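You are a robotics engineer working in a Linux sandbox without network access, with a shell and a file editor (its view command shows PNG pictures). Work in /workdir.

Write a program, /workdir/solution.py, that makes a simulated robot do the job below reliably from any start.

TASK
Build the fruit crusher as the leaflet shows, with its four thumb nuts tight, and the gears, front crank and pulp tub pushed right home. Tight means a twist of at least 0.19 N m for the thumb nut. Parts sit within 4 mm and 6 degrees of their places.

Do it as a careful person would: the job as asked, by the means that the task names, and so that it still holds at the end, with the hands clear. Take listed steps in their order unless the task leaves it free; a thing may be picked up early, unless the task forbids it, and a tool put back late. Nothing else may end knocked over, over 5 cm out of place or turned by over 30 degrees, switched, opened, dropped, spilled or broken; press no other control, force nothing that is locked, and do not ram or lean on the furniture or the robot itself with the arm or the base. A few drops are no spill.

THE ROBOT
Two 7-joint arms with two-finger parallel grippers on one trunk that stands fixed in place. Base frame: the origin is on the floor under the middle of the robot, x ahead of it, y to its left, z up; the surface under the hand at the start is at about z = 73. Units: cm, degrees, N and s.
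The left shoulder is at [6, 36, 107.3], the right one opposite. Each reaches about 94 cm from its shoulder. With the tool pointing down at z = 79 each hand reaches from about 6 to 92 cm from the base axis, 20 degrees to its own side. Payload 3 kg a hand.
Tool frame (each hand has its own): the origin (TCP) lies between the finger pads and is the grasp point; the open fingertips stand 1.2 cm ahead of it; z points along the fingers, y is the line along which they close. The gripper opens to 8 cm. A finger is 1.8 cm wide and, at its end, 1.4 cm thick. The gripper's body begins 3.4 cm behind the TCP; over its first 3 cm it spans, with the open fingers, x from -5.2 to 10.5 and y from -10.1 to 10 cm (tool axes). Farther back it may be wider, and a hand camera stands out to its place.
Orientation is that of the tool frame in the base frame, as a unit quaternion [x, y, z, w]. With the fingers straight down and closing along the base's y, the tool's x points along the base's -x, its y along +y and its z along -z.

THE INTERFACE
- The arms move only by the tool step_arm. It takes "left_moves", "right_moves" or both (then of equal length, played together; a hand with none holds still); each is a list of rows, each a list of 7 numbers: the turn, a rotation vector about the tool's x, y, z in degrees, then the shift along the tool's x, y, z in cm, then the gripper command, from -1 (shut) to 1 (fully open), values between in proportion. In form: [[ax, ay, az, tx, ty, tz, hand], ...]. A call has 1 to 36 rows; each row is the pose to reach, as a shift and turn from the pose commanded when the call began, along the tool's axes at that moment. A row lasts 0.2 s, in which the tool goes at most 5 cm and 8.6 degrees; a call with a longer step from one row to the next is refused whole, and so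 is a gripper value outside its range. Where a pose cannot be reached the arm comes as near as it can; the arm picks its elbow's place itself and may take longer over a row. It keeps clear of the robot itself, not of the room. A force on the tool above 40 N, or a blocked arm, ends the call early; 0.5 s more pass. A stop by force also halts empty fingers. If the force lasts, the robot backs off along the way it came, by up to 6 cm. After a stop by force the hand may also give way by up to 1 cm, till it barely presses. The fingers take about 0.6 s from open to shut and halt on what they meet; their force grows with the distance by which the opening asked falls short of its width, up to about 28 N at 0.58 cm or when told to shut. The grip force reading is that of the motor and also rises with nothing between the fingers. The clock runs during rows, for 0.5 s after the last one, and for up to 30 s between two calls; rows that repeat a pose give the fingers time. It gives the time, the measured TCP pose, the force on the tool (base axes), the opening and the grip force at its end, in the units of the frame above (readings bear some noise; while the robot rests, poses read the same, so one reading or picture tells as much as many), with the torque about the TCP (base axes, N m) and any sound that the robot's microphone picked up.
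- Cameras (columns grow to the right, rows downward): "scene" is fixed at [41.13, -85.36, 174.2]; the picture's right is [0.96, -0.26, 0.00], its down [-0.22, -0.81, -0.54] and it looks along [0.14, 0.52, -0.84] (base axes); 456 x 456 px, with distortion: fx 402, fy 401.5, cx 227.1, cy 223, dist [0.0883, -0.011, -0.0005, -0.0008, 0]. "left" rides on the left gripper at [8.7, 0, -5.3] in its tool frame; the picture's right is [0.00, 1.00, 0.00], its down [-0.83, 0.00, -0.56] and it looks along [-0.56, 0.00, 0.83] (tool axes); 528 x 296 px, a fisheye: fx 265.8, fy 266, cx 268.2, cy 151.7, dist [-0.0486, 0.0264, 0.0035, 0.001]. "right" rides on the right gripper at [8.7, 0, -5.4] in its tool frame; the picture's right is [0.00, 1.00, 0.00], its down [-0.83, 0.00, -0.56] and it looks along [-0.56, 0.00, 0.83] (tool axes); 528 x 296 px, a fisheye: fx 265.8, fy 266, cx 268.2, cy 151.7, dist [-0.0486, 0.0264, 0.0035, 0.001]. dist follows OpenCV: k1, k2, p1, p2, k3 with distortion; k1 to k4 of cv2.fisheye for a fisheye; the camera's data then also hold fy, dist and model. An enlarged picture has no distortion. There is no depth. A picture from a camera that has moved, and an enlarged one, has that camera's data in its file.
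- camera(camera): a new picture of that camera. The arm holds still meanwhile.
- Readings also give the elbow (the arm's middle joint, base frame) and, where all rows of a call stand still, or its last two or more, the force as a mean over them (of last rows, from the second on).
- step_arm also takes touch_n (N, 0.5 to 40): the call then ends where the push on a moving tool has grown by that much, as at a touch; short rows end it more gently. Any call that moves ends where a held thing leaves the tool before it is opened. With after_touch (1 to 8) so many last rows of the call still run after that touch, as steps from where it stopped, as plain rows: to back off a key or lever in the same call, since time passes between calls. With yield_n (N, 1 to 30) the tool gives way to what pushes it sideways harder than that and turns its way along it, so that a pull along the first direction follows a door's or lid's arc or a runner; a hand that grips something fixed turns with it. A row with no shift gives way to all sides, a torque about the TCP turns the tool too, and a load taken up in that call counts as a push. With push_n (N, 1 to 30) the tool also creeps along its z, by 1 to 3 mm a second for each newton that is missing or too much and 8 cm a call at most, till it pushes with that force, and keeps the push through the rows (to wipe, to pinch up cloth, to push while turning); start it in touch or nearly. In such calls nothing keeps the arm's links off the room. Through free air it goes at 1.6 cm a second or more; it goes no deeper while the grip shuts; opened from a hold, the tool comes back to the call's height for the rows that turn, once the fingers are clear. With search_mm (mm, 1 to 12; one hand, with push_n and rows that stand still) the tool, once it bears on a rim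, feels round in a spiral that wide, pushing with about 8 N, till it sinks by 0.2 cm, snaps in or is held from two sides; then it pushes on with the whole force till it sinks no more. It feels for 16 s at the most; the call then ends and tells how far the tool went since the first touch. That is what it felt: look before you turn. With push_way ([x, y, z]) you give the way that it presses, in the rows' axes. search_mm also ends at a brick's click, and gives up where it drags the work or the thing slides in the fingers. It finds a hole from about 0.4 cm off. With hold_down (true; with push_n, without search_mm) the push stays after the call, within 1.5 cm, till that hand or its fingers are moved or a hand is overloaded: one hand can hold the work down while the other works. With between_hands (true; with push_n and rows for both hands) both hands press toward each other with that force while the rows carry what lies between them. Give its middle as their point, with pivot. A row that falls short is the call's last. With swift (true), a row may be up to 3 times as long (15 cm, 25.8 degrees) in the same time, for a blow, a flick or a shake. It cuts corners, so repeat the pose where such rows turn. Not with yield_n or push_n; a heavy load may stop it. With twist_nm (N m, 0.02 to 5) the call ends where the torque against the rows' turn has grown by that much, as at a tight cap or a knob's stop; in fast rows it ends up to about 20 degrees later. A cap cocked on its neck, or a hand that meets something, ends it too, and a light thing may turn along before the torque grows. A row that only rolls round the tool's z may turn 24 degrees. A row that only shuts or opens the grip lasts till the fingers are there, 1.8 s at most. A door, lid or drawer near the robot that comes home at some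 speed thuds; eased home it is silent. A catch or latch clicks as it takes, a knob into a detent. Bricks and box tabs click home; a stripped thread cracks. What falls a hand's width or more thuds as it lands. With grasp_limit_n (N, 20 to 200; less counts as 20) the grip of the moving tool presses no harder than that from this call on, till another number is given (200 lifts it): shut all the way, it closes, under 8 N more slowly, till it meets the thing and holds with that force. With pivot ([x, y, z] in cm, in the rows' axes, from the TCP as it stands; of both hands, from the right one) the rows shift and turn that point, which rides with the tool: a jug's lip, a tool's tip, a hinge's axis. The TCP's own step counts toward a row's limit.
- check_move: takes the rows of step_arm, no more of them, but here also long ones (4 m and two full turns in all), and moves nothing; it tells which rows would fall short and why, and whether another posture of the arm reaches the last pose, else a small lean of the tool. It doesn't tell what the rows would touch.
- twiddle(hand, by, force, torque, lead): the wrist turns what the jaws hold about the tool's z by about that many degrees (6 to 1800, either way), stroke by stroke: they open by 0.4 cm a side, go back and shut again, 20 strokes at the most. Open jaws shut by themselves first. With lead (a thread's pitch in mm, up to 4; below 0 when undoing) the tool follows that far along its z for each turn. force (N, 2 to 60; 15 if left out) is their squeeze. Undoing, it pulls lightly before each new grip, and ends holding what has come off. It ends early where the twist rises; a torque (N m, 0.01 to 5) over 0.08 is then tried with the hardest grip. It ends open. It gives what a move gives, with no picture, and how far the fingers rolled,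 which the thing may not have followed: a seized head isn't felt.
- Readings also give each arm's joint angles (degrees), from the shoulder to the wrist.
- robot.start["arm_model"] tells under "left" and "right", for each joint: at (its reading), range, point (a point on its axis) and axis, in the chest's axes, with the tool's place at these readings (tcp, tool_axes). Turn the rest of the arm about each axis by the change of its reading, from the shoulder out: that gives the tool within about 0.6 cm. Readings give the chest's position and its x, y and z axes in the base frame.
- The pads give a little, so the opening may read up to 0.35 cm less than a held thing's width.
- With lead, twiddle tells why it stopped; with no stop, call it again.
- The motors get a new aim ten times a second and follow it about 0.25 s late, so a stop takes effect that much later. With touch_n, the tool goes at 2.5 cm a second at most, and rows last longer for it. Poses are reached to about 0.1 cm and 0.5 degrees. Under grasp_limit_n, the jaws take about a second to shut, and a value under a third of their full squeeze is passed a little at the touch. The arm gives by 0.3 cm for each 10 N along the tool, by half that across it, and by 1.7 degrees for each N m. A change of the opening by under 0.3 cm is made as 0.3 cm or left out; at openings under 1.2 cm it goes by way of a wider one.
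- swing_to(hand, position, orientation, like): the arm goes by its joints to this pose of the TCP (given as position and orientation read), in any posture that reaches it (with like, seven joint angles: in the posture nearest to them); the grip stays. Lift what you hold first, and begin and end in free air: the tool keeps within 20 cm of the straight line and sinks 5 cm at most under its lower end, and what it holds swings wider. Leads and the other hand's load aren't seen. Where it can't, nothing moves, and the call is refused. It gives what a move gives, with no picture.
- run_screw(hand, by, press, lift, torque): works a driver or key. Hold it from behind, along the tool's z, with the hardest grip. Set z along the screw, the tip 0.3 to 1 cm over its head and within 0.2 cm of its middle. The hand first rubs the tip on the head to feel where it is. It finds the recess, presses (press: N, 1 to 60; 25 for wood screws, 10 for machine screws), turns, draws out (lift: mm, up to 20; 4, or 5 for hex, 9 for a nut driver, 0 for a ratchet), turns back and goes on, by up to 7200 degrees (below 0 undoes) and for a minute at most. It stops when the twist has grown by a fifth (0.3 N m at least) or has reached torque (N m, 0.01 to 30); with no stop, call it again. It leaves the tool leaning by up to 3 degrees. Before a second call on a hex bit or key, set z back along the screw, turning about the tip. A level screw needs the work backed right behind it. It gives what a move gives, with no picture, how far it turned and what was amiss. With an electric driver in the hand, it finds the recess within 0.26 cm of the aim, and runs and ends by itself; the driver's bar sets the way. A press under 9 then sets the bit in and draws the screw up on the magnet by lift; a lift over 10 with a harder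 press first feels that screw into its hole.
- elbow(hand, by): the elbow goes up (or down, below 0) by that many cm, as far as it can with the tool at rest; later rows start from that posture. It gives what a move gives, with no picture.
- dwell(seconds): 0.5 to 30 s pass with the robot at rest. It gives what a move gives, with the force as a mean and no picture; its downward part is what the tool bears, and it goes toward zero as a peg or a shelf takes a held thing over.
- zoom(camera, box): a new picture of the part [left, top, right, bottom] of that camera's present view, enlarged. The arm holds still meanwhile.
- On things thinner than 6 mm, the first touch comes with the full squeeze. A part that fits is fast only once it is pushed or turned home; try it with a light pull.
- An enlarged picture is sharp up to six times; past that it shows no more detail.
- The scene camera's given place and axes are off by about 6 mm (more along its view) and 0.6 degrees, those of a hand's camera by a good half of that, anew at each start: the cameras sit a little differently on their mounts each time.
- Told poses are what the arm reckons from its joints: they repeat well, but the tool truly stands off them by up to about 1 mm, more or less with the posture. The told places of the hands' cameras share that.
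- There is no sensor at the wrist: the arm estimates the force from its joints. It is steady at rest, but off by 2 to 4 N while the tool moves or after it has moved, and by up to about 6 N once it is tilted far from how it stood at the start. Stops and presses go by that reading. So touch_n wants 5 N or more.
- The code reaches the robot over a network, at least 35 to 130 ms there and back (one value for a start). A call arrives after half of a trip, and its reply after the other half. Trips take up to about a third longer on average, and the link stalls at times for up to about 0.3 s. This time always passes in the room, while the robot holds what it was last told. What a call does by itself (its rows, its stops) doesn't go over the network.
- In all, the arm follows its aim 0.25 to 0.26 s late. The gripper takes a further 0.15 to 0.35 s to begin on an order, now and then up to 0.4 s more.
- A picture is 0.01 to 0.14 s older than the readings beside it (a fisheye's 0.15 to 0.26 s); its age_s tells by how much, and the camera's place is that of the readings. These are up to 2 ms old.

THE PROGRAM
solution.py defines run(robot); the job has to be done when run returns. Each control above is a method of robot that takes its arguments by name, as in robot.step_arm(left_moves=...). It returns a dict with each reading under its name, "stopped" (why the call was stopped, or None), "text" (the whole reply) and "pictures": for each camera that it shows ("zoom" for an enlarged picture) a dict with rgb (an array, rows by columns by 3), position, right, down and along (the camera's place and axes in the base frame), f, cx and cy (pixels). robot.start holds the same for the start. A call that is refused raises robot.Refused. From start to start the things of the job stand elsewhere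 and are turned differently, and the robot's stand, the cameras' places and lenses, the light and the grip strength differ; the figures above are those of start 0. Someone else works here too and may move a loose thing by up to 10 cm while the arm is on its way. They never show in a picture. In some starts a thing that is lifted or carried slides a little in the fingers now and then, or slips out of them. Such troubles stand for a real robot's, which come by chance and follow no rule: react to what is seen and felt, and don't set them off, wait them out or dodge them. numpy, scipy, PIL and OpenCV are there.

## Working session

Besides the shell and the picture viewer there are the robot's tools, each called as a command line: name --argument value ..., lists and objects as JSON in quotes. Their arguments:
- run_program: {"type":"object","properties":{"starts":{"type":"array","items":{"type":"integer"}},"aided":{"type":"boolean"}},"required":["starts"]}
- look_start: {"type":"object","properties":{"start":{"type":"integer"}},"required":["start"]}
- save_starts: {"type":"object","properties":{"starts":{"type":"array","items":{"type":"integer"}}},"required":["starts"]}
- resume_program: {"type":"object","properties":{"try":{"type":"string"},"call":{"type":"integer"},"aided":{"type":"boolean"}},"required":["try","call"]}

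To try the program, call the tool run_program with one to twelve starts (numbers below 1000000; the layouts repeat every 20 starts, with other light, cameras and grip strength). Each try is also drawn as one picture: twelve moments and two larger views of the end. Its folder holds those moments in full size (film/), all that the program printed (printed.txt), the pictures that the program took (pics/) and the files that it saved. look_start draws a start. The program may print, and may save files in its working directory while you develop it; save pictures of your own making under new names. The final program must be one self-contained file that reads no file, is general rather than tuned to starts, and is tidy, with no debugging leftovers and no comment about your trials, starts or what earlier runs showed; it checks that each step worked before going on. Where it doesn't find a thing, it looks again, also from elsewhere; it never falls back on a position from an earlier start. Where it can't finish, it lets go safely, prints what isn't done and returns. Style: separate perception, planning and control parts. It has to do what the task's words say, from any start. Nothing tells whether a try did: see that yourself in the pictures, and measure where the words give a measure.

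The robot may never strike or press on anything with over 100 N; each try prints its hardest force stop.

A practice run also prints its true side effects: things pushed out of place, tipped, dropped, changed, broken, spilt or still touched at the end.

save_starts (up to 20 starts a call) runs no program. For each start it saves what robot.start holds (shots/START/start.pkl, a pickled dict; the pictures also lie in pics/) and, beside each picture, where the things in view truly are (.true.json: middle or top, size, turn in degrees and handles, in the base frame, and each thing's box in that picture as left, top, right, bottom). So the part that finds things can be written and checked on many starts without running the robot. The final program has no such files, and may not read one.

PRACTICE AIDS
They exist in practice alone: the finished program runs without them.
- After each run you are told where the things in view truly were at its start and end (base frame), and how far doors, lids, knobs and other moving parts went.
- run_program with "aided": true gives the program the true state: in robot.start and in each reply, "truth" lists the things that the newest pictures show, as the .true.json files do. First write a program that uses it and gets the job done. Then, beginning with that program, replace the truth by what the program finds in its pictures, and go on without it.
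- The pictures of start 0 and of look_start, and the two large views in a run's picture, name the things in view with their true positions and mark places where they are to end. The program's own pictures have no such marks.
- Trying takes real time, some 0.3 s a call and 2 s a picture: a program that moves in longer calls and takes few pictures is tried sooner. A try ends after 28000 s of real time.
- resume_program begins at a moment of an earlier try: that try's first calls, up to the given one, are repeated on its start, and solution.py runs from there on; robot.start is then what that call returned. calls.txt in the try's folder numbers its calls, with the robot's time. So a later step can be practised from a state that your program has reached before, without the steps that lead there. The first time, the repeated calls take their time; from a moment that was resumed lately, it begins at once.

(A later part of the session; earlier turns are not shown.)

```bash
cd /workdir && cat src/55_handle.py
```

```text
class Handler:
    """Looks at, picks up, carries and lines up things, with one arm at a time."""

    def __init__(self, robot):
        self.robot = robot
        self.left, self.right = Arm(robot, "left"), Arm(robot, "right")
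        self.arm = self.left
        self.scene = Scene()
        self.planner = Planner(self.scene, [self.right, self.left])
        self.frames = {}
        self.headroom = 27
        self.load = self.grip = self.grasp = self.origin = None
        self.last_seen = []

    # ---- Moving ----

    def obstacles(self):
        return Obstacles(self.scene.level + self.headroom, self.scene.bodies(self.load))

    def movers(self, tool):
        held = [(self.load.shape, tool @ self.grasp)] if self.load else []
        return hand_bodies(tool, self.arm.opening) + held

    def travel(self, goal):
        """Goes over all things to a pose. A load may have swung, so it is lowered by feel."""
        arm = self.arm
        path = route(arm, goal, self.movers, self.obstacles())
        if self.load:
            arm.follow(path[:-1], 0.6, 3)
            arm.close_in(goal, 14)
        else:
            arm.follow(path)
        if abs(arm.joints[2]) > 30:
            arm.raise_elbow()

    def park(self):
        side = 1 if self.arm is self.left else -1
        self.travel(hold(self.arm.kinematics.shoulder + [14, side * 40, 4], side * 60))
        if self.arm.flipped or abs(self.arm.joints[2]) > 40:
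            self.arm.unwind()

    def use(self, arm):
        if arm is not self.arm or arm.flipped:
            self.park()
            self.arm = arm
            if arm in self.frames:
                self.scene.move_frame(self.frames[arm])

    def use_near(self, point):
        """Changes arms if the point is too far for the one in use."""
        def distance(arm):
            return np.linalg.norm((point - arm.kinematics.shoulder)[:2])

        self.use(self.arm if distance(self.arm) < 72 else min(self.frames, key=distance))

    # ---- Looking ----

    def look(self, target, distance, radius, yaw=None, lean=30):
        """A view of a ball about the target, or None if the arm can't get there."""
        yaw = self.arm.kinematics.bearing(target) if yaw is None else yaw
        for pose in viewpoints(self.arm, self.obstacles(), target, distance, yaw, lean):
            self.travel(pose)
            return self.arm.picture(target, radius)
        return None

    def find_frame(self):
        self.use(self.right)
        for spot in ((58, -15), (58, 15), (58, -45)):
            wide = self.look([*spot, TABLE_Z], 50, 50, yaw=0, lean=20)
            for patch in wide.patches("green")[:2] if wide else ():
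                view = self.look(wide.on_level(patch, TABLE_Z + 8), 40, 21, yaw=0)
                found = self.scene.sightings([view], Finder("frame"), 1) if view else []
                for pose, _ in found:
                    self.scene.add("frame", pose @ turn(Z, 180 * (pose[0, 0] < 0)))
                    return
        raise Setback("the frame is nowhere to be seen")

    def calibrate_camera(self):
        arm = self.arm
        target = apply(self.scene.frame, [0, 0, 10])
        bearing = arm.kinematics.bearing(target)
        side = 1 if arm is self.right else -1
        views = [self.look(target, 32, 15, bearing + side * swing, 10) for swing in (-70, 40, 150)]
        pads = []
        for opening in (6.5, 2.0):
            arm.set_jaws(opening)
            pads.append(arm.picture(apply(arm.tool, PAD_MIDDLE * Z), opening / 2 + 2.4))
        arm.set_jaws(8)
        arm.correction, self.frames[arm] = calibrate([v for v in views if v], pads, self.scene.frame)
        note('calibrated', arm.side, arm.correction, to_twist(self.frames[arm]))  #D
        self.scene.move_frame(self.frames[arm])
        self.scene.level = np.mean([frame[2, 3] for frame in self.frames.values()])

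    def overhead(self, target, swing=0):
        """A wide view from above, or None."""
        self.arm.jaws = 8
        return self.look([*target[:2], self.scene.level], 47, 26, self.arm.kinematics.bearing(target) + swing)

    def sweep(self, swing=0):
        """Views of the arm's own half of the table."""
        for spot in STATIONS[self.arm.side]:
            yield self.overhead(apply(self.scene.frame, [*spot, 0]), swing)

    def views_of(self, target, radius):
        """A view from where the hand is and then, as more are wanted, from other sides."""
        yield self.arm.picture(target, radius)
        for swing in (50, -50):
            yaw = self.arm.kinematics.bearing(target) + swing
            if view := self.look(target, max(24, 2.5 * radius), radius, yaw, 20):
                yield view

    def survey(self):
        if not self.scene.things:
            self.find_frame()
        views = []
        for arm in (self.right, self.left):
            self.use(arm)
            self.calibrate_camera()
            views += filter(None, self.sweep())
        self.scene.take_stock(views)
        self.seek()
        self.headroom = 6.5

    def lose(self, thing):
        self.scene.things.remove(thing)
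        self.last_seen.append(thing.middle)

    def search_views(self):
        """Views of the places where things were lost, then of the whole table."""
        while self.last_seen:
            place = self.last_seen.pop()
            self.use_near(place)
            for swing in (0, 70, -70):
                yield self.overhead(place, swing)
        for swing in (0, 70):
            for arm in sorted(self.frames, key=lambda arm: arm is not self.arm):
                self.use(arm)
                yield from self.sweep(swing)

    def examine(self, kind, place):
        """Looks closely, from above and from two sides, at what may be a missing thing."""
        radius = SHAPES[kind].radius + 3.5
        bearing = self.arm.kinematics.bearing(place)
        views = [self.look(place, max(26, 2.2 * radius), radius, bearing + swing, lean)
                 for swing, lean in ((0, 34), (60, 5), (-60, 5))]
        if any(views):
            self.scene.make_out(list(filter(None, views)), kind)

    def seek(self):
        """Looks for the things that the scene lacks."""
        views, examined = filter(None, self.search_views()), collections.defaultdict(list)
        while missing := self.scene.missing():
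            view = next(views, None)
            if view is None:
                raise Setback(f"no {' and no '.join(missing)} can be found")
            for kind in missing:
                for pose in self.scene.likenesses(view, kind)[:4]:
                    place = apply(pose, SHAPES[kind].middle)
                    if kind in self.scene.missing() and all(
                            np.linalg.norm(place - other) > 3 for other in examined[kind]):
                        examined[kind].append(place)
                        self.examine(kind, place)

    def locate(self, thing, view=None):
        """Measures a loose thing from close by. Tells whether it is still there."""
        view = view or self.arm.picture(thing.middle, thing.shape.radius + 1.5)
        swivel = min(4, np.degrees(0.2 / thing.shape.radius))
        slack = [0.25, 0.25, 0.06, 0.2, 3 if thing.kind in ("roller", "gear") else 0.2, swivel]
        pivot = shift(*thing.middle) @ turn(Z, heading(thing.pose[:3, 1]) - 90)
        pose, rating = search([view], thing.shape, thing.pose, slack, self.scene.bodies(thing), pivot)
        note('locate', thing.kind, twist_between(thing.pose, pose), rating)  #D
        show(view, [(thing.shape, pose)], self.scene.bodies(thing), f'locate {rating:.2f}')  #D
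        thing.pose = pose
        if rating < SURE:
            self.lose(thing)
        return rating >= SURE

    def measure_frame(self, view, *without):
        """Takes the frame's pose from a view, so that the arm's own errors drop out."""
        scene = self.scene
        scene.move_frame(self.frames[self.arm])
        pivot = shift(*self.arm.tool[:3, 3])
        pose, rating = search([view], SHAPES["frame"], scene.frame, [0.07] * 3 + [0.1] * 3,
                              scene.bodies(scene.things[0], *without), pivot)
        note('frame', twist_between(pivot, pose @ inverse(scene.frame) @ pivot), rating)  #D
        if rating > 0.35:
            scene.move_frame(pose)

    def measure_load(self, view):
        """Takes from a view how the load sits between the pads."""
        tool, load = self.arm.tool, self.load
        pivot = tool @ shift(z=PAD_MIDDLE)
        pose, rating = max((search([view], load.shape, tool @ self.grasp, slack,
                                   self.scene.bodies(load), pivot) for slack in (SNUG, SLIPPED)),
                           key=lambda result: result[1])
        note('load', load.kind, to_twist(inverse(tool) @ pose @ self.grip.pose), rating)  #D
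        show(view, [(load.shape, pose)], [], f'load {rating:.2f}')  #D
        if rating < SURE:
            raise Setback(f"the {load.kind} doesn't sit in the hand as it should")
        load.pose, self.grasp = pose, inverse(tool) @ pose

    def inspect(self, thing, slack, is_right=lambda place: True):
        """Measures a thing on the frame, and tells whether its place there is right.

        If it seems not to be, it is looked at from other sides too.
        """
        seen = False
        for widening, view in enumerate(self.views_of(thing.middle, thing.shape.radius + 3), 1):
            self.measure_frame(view)
            others = self.scene.bodies(thing)
            pose, rating = search([view], thing.shape, thing.pose, np.multiply(slack, widening),
                                  others, thing.pose)
            note('inspect', thing.kind, to_twist(inverse(self.scene.frame) @ pose), rating)  #D
            show(view, [(thing.shape, pose), others[0]], others[1:], f'inspect {rating:.2f}')  #D
            if rating > SURE:
                thing.pose, seen = pose, True
                if is_right(inverse(self.scene.frame) @ pose):
                    return True
        if not seen:
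            self.lose(thing)
            raise Setback(f"the {thing.kind} is not on the frame")
        return False

    # ---- Handling ----

    def pick(self, move):
        thing, grip = move.thing, move.grip
        self.use(move.arm)
        arm = self.arm
        arm.jaws = grip.width + SPARE_OPENING
        self.travel(thing.pose @ move.symmetry @ grip.pose @ shift(z=-HOVER))
        if not self.locate(thing):
            raise Setback(f"the {thing.kind} is not where it was")
        tool = thing.pose @ move.symmetry @ grip.pose
        arm.follow([tool @ shift(z=-4)], 0.5)
        arm.close_in(tool)
        arm.set_jaws(0)
        if not -0.5 < arm.opening - grip.width < 0.3:
            arm.set_jaws(max(arm.opening, grip.width) + 0.8)
            self.withdraw()
            self.locate(thing)
            raise Setback(f"the jaws missed the {thing.kind}")
        self.load, self.grip, self.grasp = thing, grip, inverse(grip.pose)
        self.origin = arm.tool @ self.grasp
        arm.follow([pose @ grip.pose for pose in way_out(thing.kind, grip, self.origin)], 0.25)
        between = (apply(arm.tool @ self.grasp, thing.shape.middle) + arm.tool[:3, 3]) / 2
        self.measure_load(arm.picture(between, thing.shape.radius + 1))

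    def let_go(self, spare=0.8):
        """Opens the jaws and draws the hand back. Returns what it held."""
        thing, self.load = self.load, None
        thing.pose = self.arm.tool @ self.grasp
        self.arm.set_jaws(self.grip.width + spare)
        self.withdraw()
        return thing

    def withdraw(self):
        """Draws the empty hand back along its fingers, as far as there is room."""
        arm = self.arm
        obstacles = Obstacles(self.scene.level, self.scene.bodies())
        poses = [arm.tool @ shift(z=-back) for back in (HOVER, 6, 4.5, 3)]
        roomy = [pose for pose, room in zip(poses, leeway(arm, obstacles, poses))
                 if room > 0 and obstacles.clearance(self.movers(pose)[2:], 0.3) >= 0.3]
        arm.follow(roomy[:1] or poses[-1:], 0.3)

    def set_down(self, goal):
        """Lowers the load onto the table through these poses. If turned over, it is sought anew."""
        tools = [pose @ inverse(self.grasp) for pose in goal]
        self.travel(tools[0])
        self.arm.creep(tools[1:], 2.0)
        if (self.arm.tool - tools[-1])[2, 3] > 0.6:
            self.arm.missed.append(tools[-1])
            raise Setback(f"there is no room to set the {self.load.kind} down")
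        thing = self.let_go()
        thing.pose, thing.bore_known = goal[-1], False
        turned_over = goal[-1][2, :3] @ self.origin[2, :3] < 0.9
        (self.lose if turned_over else self.locate)(thing)

    def carrying_to(self, place):
        """The tool pose that has the load at a place given in the frame's axes."""
        return self.scene.frame @ place @ inverse(self.grasp)

    def line_up(self, place, focus, radius):
        """Brings the load to a place on the frame by looking at both in one view."""
        if gap(self.arm.tool, self.carrying_to(place))[0] > 1:
            self.scene.move_frame(self.frames[self.arm])
            self.travel(self.carrying_to(shift(z=1.5) @ place))
        for tolerance in (0.25, 0.25, 0.35, 0.5, 0.5):
            view = self.arm.picture(apply(self.scene.frame, focus), radius)
            self.measure_load(view)
            self.measure_frame(view)
            show(view, [(self.load.shape, self.load.pose), self.scene.bodies()[0]], self.scene.bodies(self.load)[1:], 'line up')  #D
            goal = self.carrying_to(place)
            distance, angle = gap(self.arm.tool, goal)
            note('line up', twist_between(self.arm.tool, goal))  #D
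            if max(distance, angle / 6) < tolerance:
                return
            self.arm.creep([goal], 2.0)
        raise Setback(f"the {self.load.kind} can't be lined up")

    def slide(self, *places, speed=0.8, touch=9):
        """Eases the load through places on the frame. Returns how far off the last one it ends."""
        self.arm.creep([self.carrying_to(place) for place in places], speed, touch)
        note('slide', to_twist(inverse(self.scene.frame @ places[-1]) @ self.arm.tool @ self.grasp), self.arm.stopped)  #D
        return (inverse(self.scene.frame) @ self.arm.tool @ self.grasp - places[-1])[:3, 3]

    def ease_in(self, entry, way, run_up, depth, focus, radius, force=9):
        """Slides the load `depth` past the place where it begins to engage, feeling round a snag."""
        def along(distance, aside=np.zeros(3)):
            return shift(*distance * way + aside) @ entry

        across = np.eye(3)[way == 0]
        for reach in (0, 0.12, 0.22):
            self.line_up(along(-run_up), focus, radius)
            for aside in ring(reach, 0, 6 if reach else 1, 150 * reach)[:, :2] @ across:
                self.slide(along(-0.3, aside), speed=1.2)
                if self.slide(along(0.55, aside), speed=0.5) @ way > -0.25:
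                    rest = self.slide(along(depth, aside / 2), speed=11 / force, touch=force)
                    if rest @ way > -0.2 - force / 60:
                        return
                self.slide(along(-0.3, aside), speed=1.5, touch=25)
            self.slide(along(-run_up), speed=1.5, touch=25)
        raise Setback(f"the {self.load.kind} won't go in")

    def begin(self, stroke):
        """Brings the empty hand down to the start of a stroke. Returns the stroke's other poses."""
        if stroke is None:
            raise Setback("the hand can't get at the part")
        self.use(stroke.arm)
        self.arm.jaws = stroke.opening
        above, *poses = (self.scene.frame @ pose for pose in stroke.path)
        self.travel(above)
        self.arm.close_in(poses[0])
        return poses

    def pinch(self, stroke):
        """Shuts the jaws on a thing at the start of a stroke, and opens them at its end."""
        onward = self.begin(stroke)[1:]
        self.arm.set_jaws(0)
        if onward:
            self.arm.creep(onward, 2.0, 14)
        self.arm.set_jaws(stroke.opening)
        self.withdraw()

    def shove(self, stroke, force=0):
        """Pushes along a stroke; with a force, on past its end until that force is met.

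        Returns how far short of the end it stopped, and whether a force stopped it.
        """
        start, end = self.begin(stroke)
        arm, way = self.arm, unit((end - start)[:3, 3])
        if force:
            arm.creep([shift(*-0.3 * way) @ end], 1.5, 8)
            met = not arm.creep([shift(*1.8 * way) @ end], 0.45, force)
        else:
            met = not arm.creep([end], 1.5, 15)
        short = (end - arm.tool)[:3, 3] @ way
        note('shoved', short, arm.force, met)  #D
        arm.play([shift(*-back * way) @ arm.tool for back in (0.4, 0.8)])
        self.withdraw()
        return short, met

    def recover(self):
        """Gets the hand empty and clear after a setback."""
        arm, load = self.arm, self.load
        arm.read(self.robot.dwell(seconds=1))
        if load and arm.opening < max(0.05, self.grip.width - 0.9):
            load.pose, self.load = arm.tool @ self.grasp, None
            self.lose(load)
        if self.obstacles().clearance(self.movers(arm.tool)) < 2:
            arm.creep([shift(z=4) @ arm.tool], 2.5, 25)
        if self.load:
            grip = self.grip._replace(pose=inverse(self.grasp))
            try:
                self.set_down(self.planner.put_away(load, arm, grip, self.origin))
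            except Setback:
                if not (self.load and arm.stopped):
                    raise
                self.lose(self.let_go())
```

```bash
cd /workdir && cat src/60_job.py; cat dev/mk.sh dev/build.sh
```

```text
# ======================================================================================
# The job
# ======================================================================================

ATTEMPTS = 6
NUT_TORQUE, NUT_PITCH_MM, PRESS_FORCE = 0.34, 1.5, 30
ROUND_NUT = 3.85  # The opening at which the jaws pass round a nut's head.
MESH = -15  # The gears mesh where the rolls of the two shafts add up to this.
AT_SHAFT_END = [tilted(90, -25), tilted(90, -35), tilted(270, 25), tilted(270, 35)]


def on_shaft(end, y=0.0, roll=0.0):
    return shift(end * SHAFT_X, y, SHAFT_Z) @ turn(Y, roll)


class Builder(Handler):
    """The leaflet's steps. Places are given in the frame's axes.

    Each step checks its own result, and can be begun again after a setback.
    """

    def fetch(self, kind, way_in):
        """Takes up a part so that it can go its way in; one that lies badly is shifted first."""
        for _ in range(6):
            self.seek()
            for thing in self.scene.loose(kind):
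                if kind == "gear" and slant(kind, thing.pose) <= 45 and not thing.bore_known:
                    self.read_bore(thing)
            goal = [self.scene.frame @ place for place in way_in]
            action = self.planner.next_action(kind, goal)
            if action is None:
                raise Setback(f"no {kind} can be brought to its place")
            note('action', type(action).__name__, action.arm.side, kind, action.thing.middle, action.cost, 'direct' if getattr(action, 'goal', None) is goal else 'DETOUR')  #D
            if isinstance(action, Stroke):
                (self.slide_bar if kind == "bar" else self.square_up)(action)
                continue
            self.pick(action)
            if action.goal is goal:
                return
            self.set_down(action.goal)
        raise Setback(f"the {kind} can't be taken up the right way")

    def slide_bar(self, stroke):
        """Pushes a bar with the open fingers, or draws it between them."""
        start, end = (self.scene.frame @ pose for pose in stroke.path[1:])
        way = (end - start)[:3, 3]
        if stroke.opening < 8:
            self.pinch(stroke)
        else:
            way -= (0.4 + self.shove(stroke)[0]) * unit(way)
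        stroke.thing.pose = shift(*way) @ stroke.thing.pose
        self.locate(stroke.thing)

    def square_up(self, stroke):
        """Lets the jaws turn a part their own way, so that it can be gripped from there."""
        self.pinch(stroke)
        self.lose(stroke.thing)

    def leave_on_frame(self, place, spare=0.8):
        """Lets the load go, expecting it to settle at a place."""
        self.load.fitted = True
        thing = self.let_go(spare)
        thing.pose = self.scene.frame @ place
        return thing

    def confirm(self, thing, seat, slack, axis=Z):
        """Checks by eye that a part sits in its seat. One that doesn't counts as loose again."""
        def seated(place):
            tilt = np.degrees(np.linalg.norm(place[:3, :3] @ axis - axis))
            return gap(place, seat)[0] < 0.28 and tilt < 3

        if not self.inspect(thing, slack, seated):
            thing.fitted = False
            raise Setback(f"the {thing.kind} doesn't sit right")

    def press_home(self, thing, home, face, way, attitudes, opening, slack, rearing=0):
        """Pushes a part with the fingertips on its `face` until it stops, and checks where that is."""
        rest = home - (inverse(self.scene.frame) @ thing.pose)[:3, 3]
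        paths = pushes(home + face, way, max(rest @ way, 0) + 0.7, attitudes, rearing)
        short, stopped = self.shove(self.planner.stroke(thing, paths, opening), PRESS_FORCE)
        thing.pose = shift(*self.scene.frame[:3, :3] @ (rest - max(short, 0) * way)) @ thing.pose
        if not (self.inspect(thing, slack, lambda at: (home - at[:3, 3]) @ way < 0.2) and stopped):
            raise Setback(f"the {thing.kind} is not right home")

    # ---- Blocks, rollers and bars ----

    def fit_block(self, end, side):
        seat = shift(end * SHAFT_X, side * WALL_Y, NOTCH_FLOOR + 1.3)
        block = self.scene.fitted_at("block", seat)
        if block is None:
            self.fetch("block", [shift(z=4.5) @ seat, seat])
            self.ease_in(shift(z=2.6) @ seat, -Z, 0.8, 2.7, seat[:3, 3] + 2 * Z, 5)
            block = self.leave_on_frame(seat)
        self.confirm(block, seat, [0.1, 0.1, 0.1, 1, 1, 1])

    def fit_roller(self, end):
        """The roller only just fits between the blocks. So its far end is rested on the far
        block, and its near end is swung down, dipped in and drawn to the near block."""
        def resting(tilt):
            return (shift(end * SHAFT_X, BODY_Y + 0.55, WALL_TOP + 0.05) @ turn(X, -tilt)
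                    @ shift(0, -BODY_Y, 2.28))

        seat = on_shaft(end, 0, MESH / 2)
        roller = self.scene.fitted_at("roller", seat)
        if roller is None:
            hang = next((tilt for tilt in range(HANG, 30, -8)
                         if self.planner.reaches("roller", shift(z=6) @ resting(tilt + 5), seat)), 30)
            self.fetch("roller", [shift(z=4) @ resting(hang), resting(hang / 2), resting(-5), seat])
            self.line_up(shift(z=2.5) @ resting(hang), seat[:3, 3] + [0, -1, 2], 13)
            self.slide(shift(z=1) @ resting(hang - 10), resting(hang - 15), speed=1.5)
            self.slide(*[resting(tilt) for tilt in np.linspace(hang - 15, -5, 7)[1:]], speed=2, touch=15)
            drawn = shift(y=-0.8) @ resting(-5)
            y = drawn[1, 3] + self.slide(drawn, speed=0.5, touch=12)[1]
            if self.slide(shift(0, y + 0.45, -0.05) @ seat, touch=15)[2] > 1.2:
                raise Setback("the roller won't go in")
            roller = self.leave_on_frame(seat)
        self.confirm(roller, seat, [0.1, 0.15, 0.2, 1.5, 4, 0.5], Y)

    def fit_bar(self, side):
        """The rollers leave the fingers no room, so the bar slides the last bit by itself."""
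        seat = shift(0, side * WALL_Y, WALL_TOP + 0.5)
        bar = self.scene.fitted_at("bar", seat)
        if bar is None:
            self.fetch("bar", [shift(z=4.5) @ seat, shift(z=1.4) @ seat])
            entry = shift(z=STUD_TOP - WALL_TOP) @ seat
            depth = 1.9 - 0.3 * abs(self.grip.pose[0, 3])
            focus = apply(entry @ self.grip.pose, [4.5 + max(0, self.grasp[0, 3]), 0, 1])
            self.ease_in(entry, -Z, 0.8, depth, focus, 9)
            bar = self.leave_on_frame(seat)
        self.confirm(bar, seat, [0.1, 0.1, 0.2, 0.5, 1.5, 0.5])

    # ---- Nuts ----

    def start_nut(self, entry):
        """Sets a nut on its stud. The jaws stay shut on it."""
        self.fetch("nut", [shift(z=2.4) @ entry, entry])
        self.line_up(shift(z=0.9) @ entry, entry[:3, 3] - Z, 5)
        slip = to_twist(self.grasp @ self.grip.pose)
        if abs(slip[0]) > 0.25 or abs(slip[2]) > 0.5 or abs(slip[4]) > 4:
            raise Setback("the nut sits askew in the fingers")
        self.slide(shift(z=0.3) @ entry)
        self.slide(shift(z=-1.4) @ entry, speed=0.4, touch=6)
        nut, self.load = self.load, None
        nut.fitted, nut.pose = True, self.arm.tool @ self.grasp
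        return nut

    def fit_nut(self, end, side):
        seat = shift(end * STUD_X, side * WALL_Y, WALL_TOP + 2.6)
        nut = self.scene.fitted_at("nut", seat)
        if nut is None:
            nut = self.start_nut(shift(*seat[:2, 3], STUD_TOP + 1.6))
        else:
            place = shift(*seat[:2, 3], (inverse(self.scene.frame) @ nut.pose)[2, 3])
            grips = sorted(FITTING_GRIPS["nut"], key=lambda grip: grip.cost)
            paths = [[shift(z=5) @ place @ grip.pose, place @ grip.pose] for grip in grips]
            self.begin(self.planner.stroke(nut, paths, ROUND_NUT))
        drop = (nut.pose - self.scene.frame @ seat)[2, 3]
        tight = self.arm.screw(NUT_TORQUE, NUT_PITCH_MM, drop, ROUND_NUT)
        nut.pose = self.scene.frame @ seat
        self.withdraw()
        slack = [0.05, 0.05, 0.4, 0.5, 0.5, 0.1]
        if not (self.inspect(nut, slack, lambda at: gap(at, seat)[0] < 0.25) and tight):
            raise Setback("the nut is not tight on its bar")

    # ---- Gears and crank ----

    def shaft_roll(self, end):
        """Measures how far the square of a shaft is turned about y."""
        self.use(self.right)
        view = self.look(apply(self.scene.frame, [end * SHAFT_X, -9.5, SHAFT_Z]), 19, 4, 60, -5)
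        if view:
            place = self.scene.frame @ on_shaft(end, 0, MESH / 2)
            others = self.scene.bodies(self.scene.fitted_at("roller", on_shaft(end)))
            pose, rating = search([view], SHAFT, place, [0.1, 0.1, 0.1, 0.1, 20, 0.1], others, place)
            note('shaft', to_twist(inverse(place) @ pose) + [0, 0, 0, 0, MESH / 2, 0], rating)  #D
            show(view, [(SHAFT, pose)], others, f'shaft {rating:.2f}')  #D
            if rating > SURE:
                return wrap(to_twist(inverse(place) @ pose)[4], 90) + MESH / 2
        raise Setback("the shaft's square can't be made out")

    def turn_shaft(self, end, wanted, tolerance):
        """Brings a shaft near a roll by pinching its square. Returns the roll that it has."""
        for _ in range(3):
            roll = self.shaft_roll(end)
            if abs(roll - wanted) < tolerance:
                return roll
            paths = [[shift(z=5) @ tool, tool] for yaw, lean in ((90, -18), (270, 18))
                     for tool in [on_shaft(end, -9.9, wanted) @ hold((0, 0, 0), yaw, lean)]]
            self.pinch(self.planner.stroke(self.scene.fitted_at("roller", on_shaft(end)), paths, 2))
            tolerance += 2
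        raise Setback("the shaft won't stay as it is turned")

    def read_bore(self, gear):
        """Finds how a gear's square hole is turned, which its twelve teeth don't tell."""
        self.use_near(gear.middle)
        for tool in face_views(self.arm, self.obstacles(), gear)[:4]:
            self.travel(tool)
            view = self.arm.picture(gear.middle, 4.5)
            if not self.locate(gear, view):
                break
            others = self.scene.bodies(gear)
            poses = [gear.pose @ turn(Y, roll) for roll in (0, 30, 60)]
            ratings = [fit([view], BORE, pose, [0.04] * 3 + [0.1, 1, 0.1], others, pose)[1]
                       for pose in poses]
            note('bore', np.array(ratings))  #D
            show(view, [(BORE, poses[np.argmax(ratings)])], others, 'bore')  #D
            if max(ratings) > np.median(ratings) + 0.2:
                gear.pose, gear.bore_known = poses[np.argmax(ratings)], True
                return
        raise Setback("the gear's hole can't be made out")

    def fit_gear(self, end):
        home, slack = on_shaft(end, SHOULDER_Y - 0.695), [0.05, 0.3, 0.05, 0.5, 4, 0.5]
        gear = self.scene.fitted_at("gear", home)
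        if gear is None:
            mate = self.scene.fitted_at("gear", on_shaft(-end, SHOULDER_Y))
            roll = self.turn_shaft(end, MESH - self.shaft_roll(-end) if mate else MESH / 2, 5)
            entry = on_shaft(end, SHAFT_END_Y - 0.695, roll)
            self.fetch("gear", [shift(y=-0.9) @ entry, shift(y=1.75) @ entry])
            self.ease_in(entry, Y, 0.9, 1.75, [end * SHAFT_X, -9, SHAFT_Z], 6)
            gear = self.leave_on_frame(shift(y=1.75) @ entry, 0.5)
            self.inspect(gear, slack)
        self.press_home(gear, home[:3, 3], -0.695 * Y, Y, AT_SHAFT_END, 1.8, slack)

    def fit_crank(self):
        home, slack = on_shaft(-1, SHOULDER_Y - 1.39), [0.05, 0.3, 0.05, 0.5, 30, 0.5]
        crank = self.scene.fitted_at("crank", home)
        if crank is None:
            self.seek()
            flip = 180 * (self.scene.loose("crank")[0].pose[2, 2] < 0)
            entry = on_shaft(-1, SHAFT_END_Y, self.turn_shaft(-1, MESH / 2, 9) + flip)
            self.fetch("crank", [shift(y=-1.1) @ entry, shift(y=1.7) @ entry])
            self.ease_in(entry, Y, 1.1, 1.85, apply(entry, [2, -0.6, 0]), 8, PRESS_FORCE)
            crank = self.leave_on_frame(on_shaft(-1, SHAFT_END_Y + 1.5, 80))
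            self.inspect(crank, slack)
        self.press_home(crank, home[:3, 3], -2.9 * Y, Y, AT_SHAFT_END, 0, slack)

    def hang_crank(self):
        """Leads the crank's handle between the jaws, past the mark as need be, till it hangs straight."""
        crank, aim = self.scene.fitted_at("crank", on_shaft(-1)), 90
        for tolerance in (2, 2, 2.5, 3, 4):
            if crank is None:
                break
            roll = to_twist(inverse(self.scene.frame) @ crank.pose)[4]
            if abs(roll - 90) < tolerance:
                return
            aim += np.clip(90 - roll, -5, 5)
            handles = [apply(on_shaft(-1, SHOULDER_Y - 1.39, angle), [7, -6.2, 0])
                       for angle in np.linspace(roll, aim, 4)]
            paths = [[hold(point, yaw, lean) for point in (handles[0] + 4 * Z, *handles)]
                     for yaw, lean in ((90, -20), (270, 35), (270, 45))]
            self.arm.creep(self.begin(self.planner.stroke(crank, paths, 3.4))[1:], 1.5)
            self.arm.set_jaws(2.2)
            self.arm.set_jaws(3.4)
            crank.pose = crank.pose @ turn(Y, 90 - roll)
            self.withdraw()
            self.inspect(crank, [0.05, 0.1, 0.05, 0.5, 6, 0.5])
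        raise Setback("the crank doesn't hang straight down")

    # ---- Hopper and tub ----

    def fit_hopper(self):
        seat = shift(z=SEAT_TOP)
        hopper = self.scene.fitted_at("hopper", seat)
        if hopper is None:
            self.fetch("hopper", [shift(z=3.5) @ seat, seat])
            self.ease_in(shift(z=RIM_TOP), -Z, 1.3, 0.85, [0, 0, SEAT_TOP + 3], 14)
            hopper = self.leave_on_frame(seat)
        self.confirm(hopper, seat, [0.15, 0.15, 0.2, 1.5, 1.5, 1])

    def fit_tub(self):
        """The tub goes in nose down, which keeps the wrist off the robot's own shoulders."""
        home, rest = shift(0.2, 0, BOARD_TOP), shift(-8.4, 0, BOARD_TOP)
        tub = self.scene.fitted_at("tub", home)
        if tub is None:
            entry = shift(-10.8, 0, BOARD_TOP + 0.45) @ turn(Y, 12) @ shift(-6.4)
            self.fetch("tub", [shift(-1.1, 0, 2) @ entry, shift(4.5) @ entry, rest])
            self.ease_in(entry, X, 1.1, 4.5, [-13, 0, 5], 12)
            if self.slide(shift(z=0.45) @ rest, rest, speed=1.2)[0] < -0.5:
                raise Setback("the tub won't go in")
            tub = self.leave_on_frame(rest)
        attitudes = [turn(X, roll) @ tilted(0, -30) for roll in (0, 10, -10, 18, -18)]
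        self.press_home(tub, home[:3, 3], np.array([-10, 0, 3.0]), X, attitudes, 0,
                        [0.3, 0.2, 0.05, 0.2, 0.2, 1.5], 2.2)

    # ---- The whole ----

    def steps(self):
        ends, sides = {1: "rear", -1: "front"}, {1: "left", -1: "right"}
        corners = {(end, side): f"{ends[end]} {sides[side]}" for side in SIGNS for end in SIGNS}
        return ([("finding the parts", self.survey)]
                + [(f"{name} bearing block", self.fit_block, *at) for at, name in corners.items()]
                + [(f"{name} roller", self.fit_roller, end) for end, name in ends.items()]
                + [(f"{name} keeper bar", self.fit_bar, side) for side, name in sides.items()]
                + [(f"{name} thumb nut", self.fit_nut, *at) for at, name in corners.items()]
                + [(f"{name} gear", self.fit_gear, end) for end, name in ends.items()]
                + [("crank", self.fit_crank), ("crank straight down", self.hang_crank),
                   ("hopper", self.fit_hopper), ("pulp tub", self.fit_tub)])

    def attempt(self, name, step, *where):
        """Does a step, anew after each setback. Tells whether it is done."""
        for retry in range(ATTEMPTS):
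            try:
                if retry:
                    self.recover()
                step(*where)
                return True
            except (Setback, self.robot.Refused) as trouble:
                print(f"{name}: {trouble}")
                note('SETBACK', name, trouble)  #D
        return False

    def stand_clear(self):
        if self.load:
            self.recover()
        self.park()


def run(robot):
    builder = Builder(robot)
    left_over = list(itertools.dropwhile(lambda step: builder.attempt(*step), builder.steps()))
    builder.attempt("standing clear", builder.stand_clear)
    if left_over:
        print("Not done:", ", ".join(step[0] for step in left_over))
    else:
        print("The fruit crusher is built.")
#!/bin/bash
# mk.sh LAST [run step]  -> dev build, optionally resuming at a step of a run
cd /workdir
if [ -n "$2" ]; then f=$(ls runs/$2*/state_$(printf %02d $3)_*.pkl | tail -1); echo "RESUME='$(base64 -w0 $f)'" > /tmp/cfg.py; echo $f; else echo "RESUME=None" > /tmp/cfg.py; fi
echo "LAST=$1" >> /tmp/cfg.py
dev/build.sh /tmp/cfg.py dev/x_run.py $EXTRA
#!/bin/bash
# build.sh final            -> tidy solution.py
# build.sh [extra files]    -> dev build with hooks
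cd /workdir
if [ "$1" = final ]; then cat src/*.py | grep -v '#D$' > solution.py
else cat src/*.py dev/hooks.py "$@" > solution.py; fi
python3 -m py_compile solution.py && wc -l solution.py
```

```bash
cd /workdir && cat dev/slips.py; ls runs | tail -50; python3 dev/slips.py $(ls -d runs/033* runs/036* runs/037* runs/041* | xargs -n1 basename) 2>&1 | tail -50
```

```text
import re,glob,sys,numpy as np
for f in sorted(sum((glob.glob(f'/workdir/runs/{p}*/log.txt') for p in sys.argv[1:]),[])):
    L=open(f).read().split('\n'); prev=None
    for i,l in enumerate(L):
        m=re.search(r'step_arm [lr] (\d+) .* p \[([^]]*)\].* w ([\d.]+) g ([\d.]+)',l)
        if not m: continue
        p=np.array(m[2].split(),float)
        if 'left the tool' in l:
            row=re.search(r'in row (\d+)',l)[1]; kind=next(x for x in L[i:] if 'SETBACK' in x).split(' the part')[0].split()[-1]
            found=None
            for x in L[i:]:
                q=re.search(r'make out \w+ \[\(\[([^]]*)\], \[([^]]*)\], ([\d.]+)',x)
                if q and float(q[3])>0.5: found=np.array(q[1].split(','),float),q[2],q[3]; break
            print(f.split('/')[3][9:],kind,f'row {row}/{m[1]} g{g} h{p[2]-74.5:.0f} moved{np.linalg.norm((p-prev)[:2]):.0f}', found and f'from stop {np.linalg.norm((found[0]-p)[:2]):.1f} from start {np.linalg.norm((found[0]-prev)[:2]):.1f} up [{found[1]}] {found[2]}')
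        prev,g=p,m[4]
030_start143
030_start145
030_start146
030_start148
030_start150
030_start154
030_start155
031_start145
032_start143
033_start162
033_start164
033_start165
033_start167
033_start169
033_start171
033_start172
033_start177
034_start162
035_start162
036_start166
036_start173
036_start176
036_start178
036_start179
036_start180
036_start184
036_start192
037_start182
037_start186
037_start188
037_start189
037_start190
037_start195
037_start198
037_start205
038_start198
039_start198
040_start198
041_start220
041_start221
041_start223
041_start227
041_start231
041_start234
041_start238
041_start239
042_start231
043_start231
044_start231
045_start231
162 block row 5/7 g37.2 h5 moved0 from stop 0.3 from start 0.3 up [-0.0, 0.0, 1.0] 0.87
162 bar row 6/7 g36.3 h5 moved0 from stop 8.9 from start 8.8 up [0.0, -0.0, 1.0] 0.77
177 block row 8/20 g26.6 h19 moved5 from stop 2.4 from start 2.4 up [-0.0, -0.01, 1.0] 0.84
179 hopper row 6/13 g25.9 h24 moved0 from stop 12.6 from start 12.6 up [-0.0, 0.0, 1.0] 0.84
179 hopper row 17/17 g26.2 h9 moved0 from stop 7.0 from start 6.9 up [-0.0, -0.0, 1.0] 0.79
180 crank row 7/7 g34.8 h5 moved0 from stop 2.6 from start 2.6 up [-0.0, -0.01, 1.0] 0.74
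184 block row 6/7 g32.9 h5 moved0 from stop 0.9 from start 0.9 up [0.01, 0.0, 1.0] 0.87
184 gear row 6/7 g32.7 h9 moved0 from stop 1.0 from start 1.0 up [0.5, 0.0, 0.87] 0.79
186 block row 5/14 g37.2 h19 moved10 from stop 4.8 from start 4.9 up [0.0, -0.0, 1.0] 0.85
186 nut row 6/7 g37.3 h6 moved0 from stop 7.5 from start 7.6 up [0.0, -0.0, -1.0] 0.74
188 block row 7/21 g27.8 h19 moved3 from stop 15.8 from start 18.4 up [-0.01, -0.0, 1.0] 0.89
188 block row 12/14 g28.1 h11 moved21 from stop 5.7 from start 26.6 up [0.0, 1.0, 0.01] 0.64
188 hopper row 9/13 g27.7 h26 moved7 from stop 9.8 from start 4.5 up [0.0, 0.0, 1.0] 0.87
220 nut row 8/13 g33.9 h22 moved3 from stop 10.6 from start 13.2 up [-0.07, 0.96, 0.28] 0.9
227 block row 6/7 g24.0 h5 moved0 from stop 0.8 from start 0.8 up [-0.0, -0.0, 1.0] 0.85
227 block row 20/20 g23.5 h18 moved35 from stop 22.6 from start 38.2 up [-1.0, -0.0, -0.0] 0.81
231 block row 9/14 g26.2 h11 moved15 from stop 4.8 from start 19.0 up [0.0, 1.0, -0.01] 0.77
231 block row 5/17 g26.9 h11 moved2 from stop 51.3 from start 52.1 up [-0.13, -0.16, 0.98] 0.56
```

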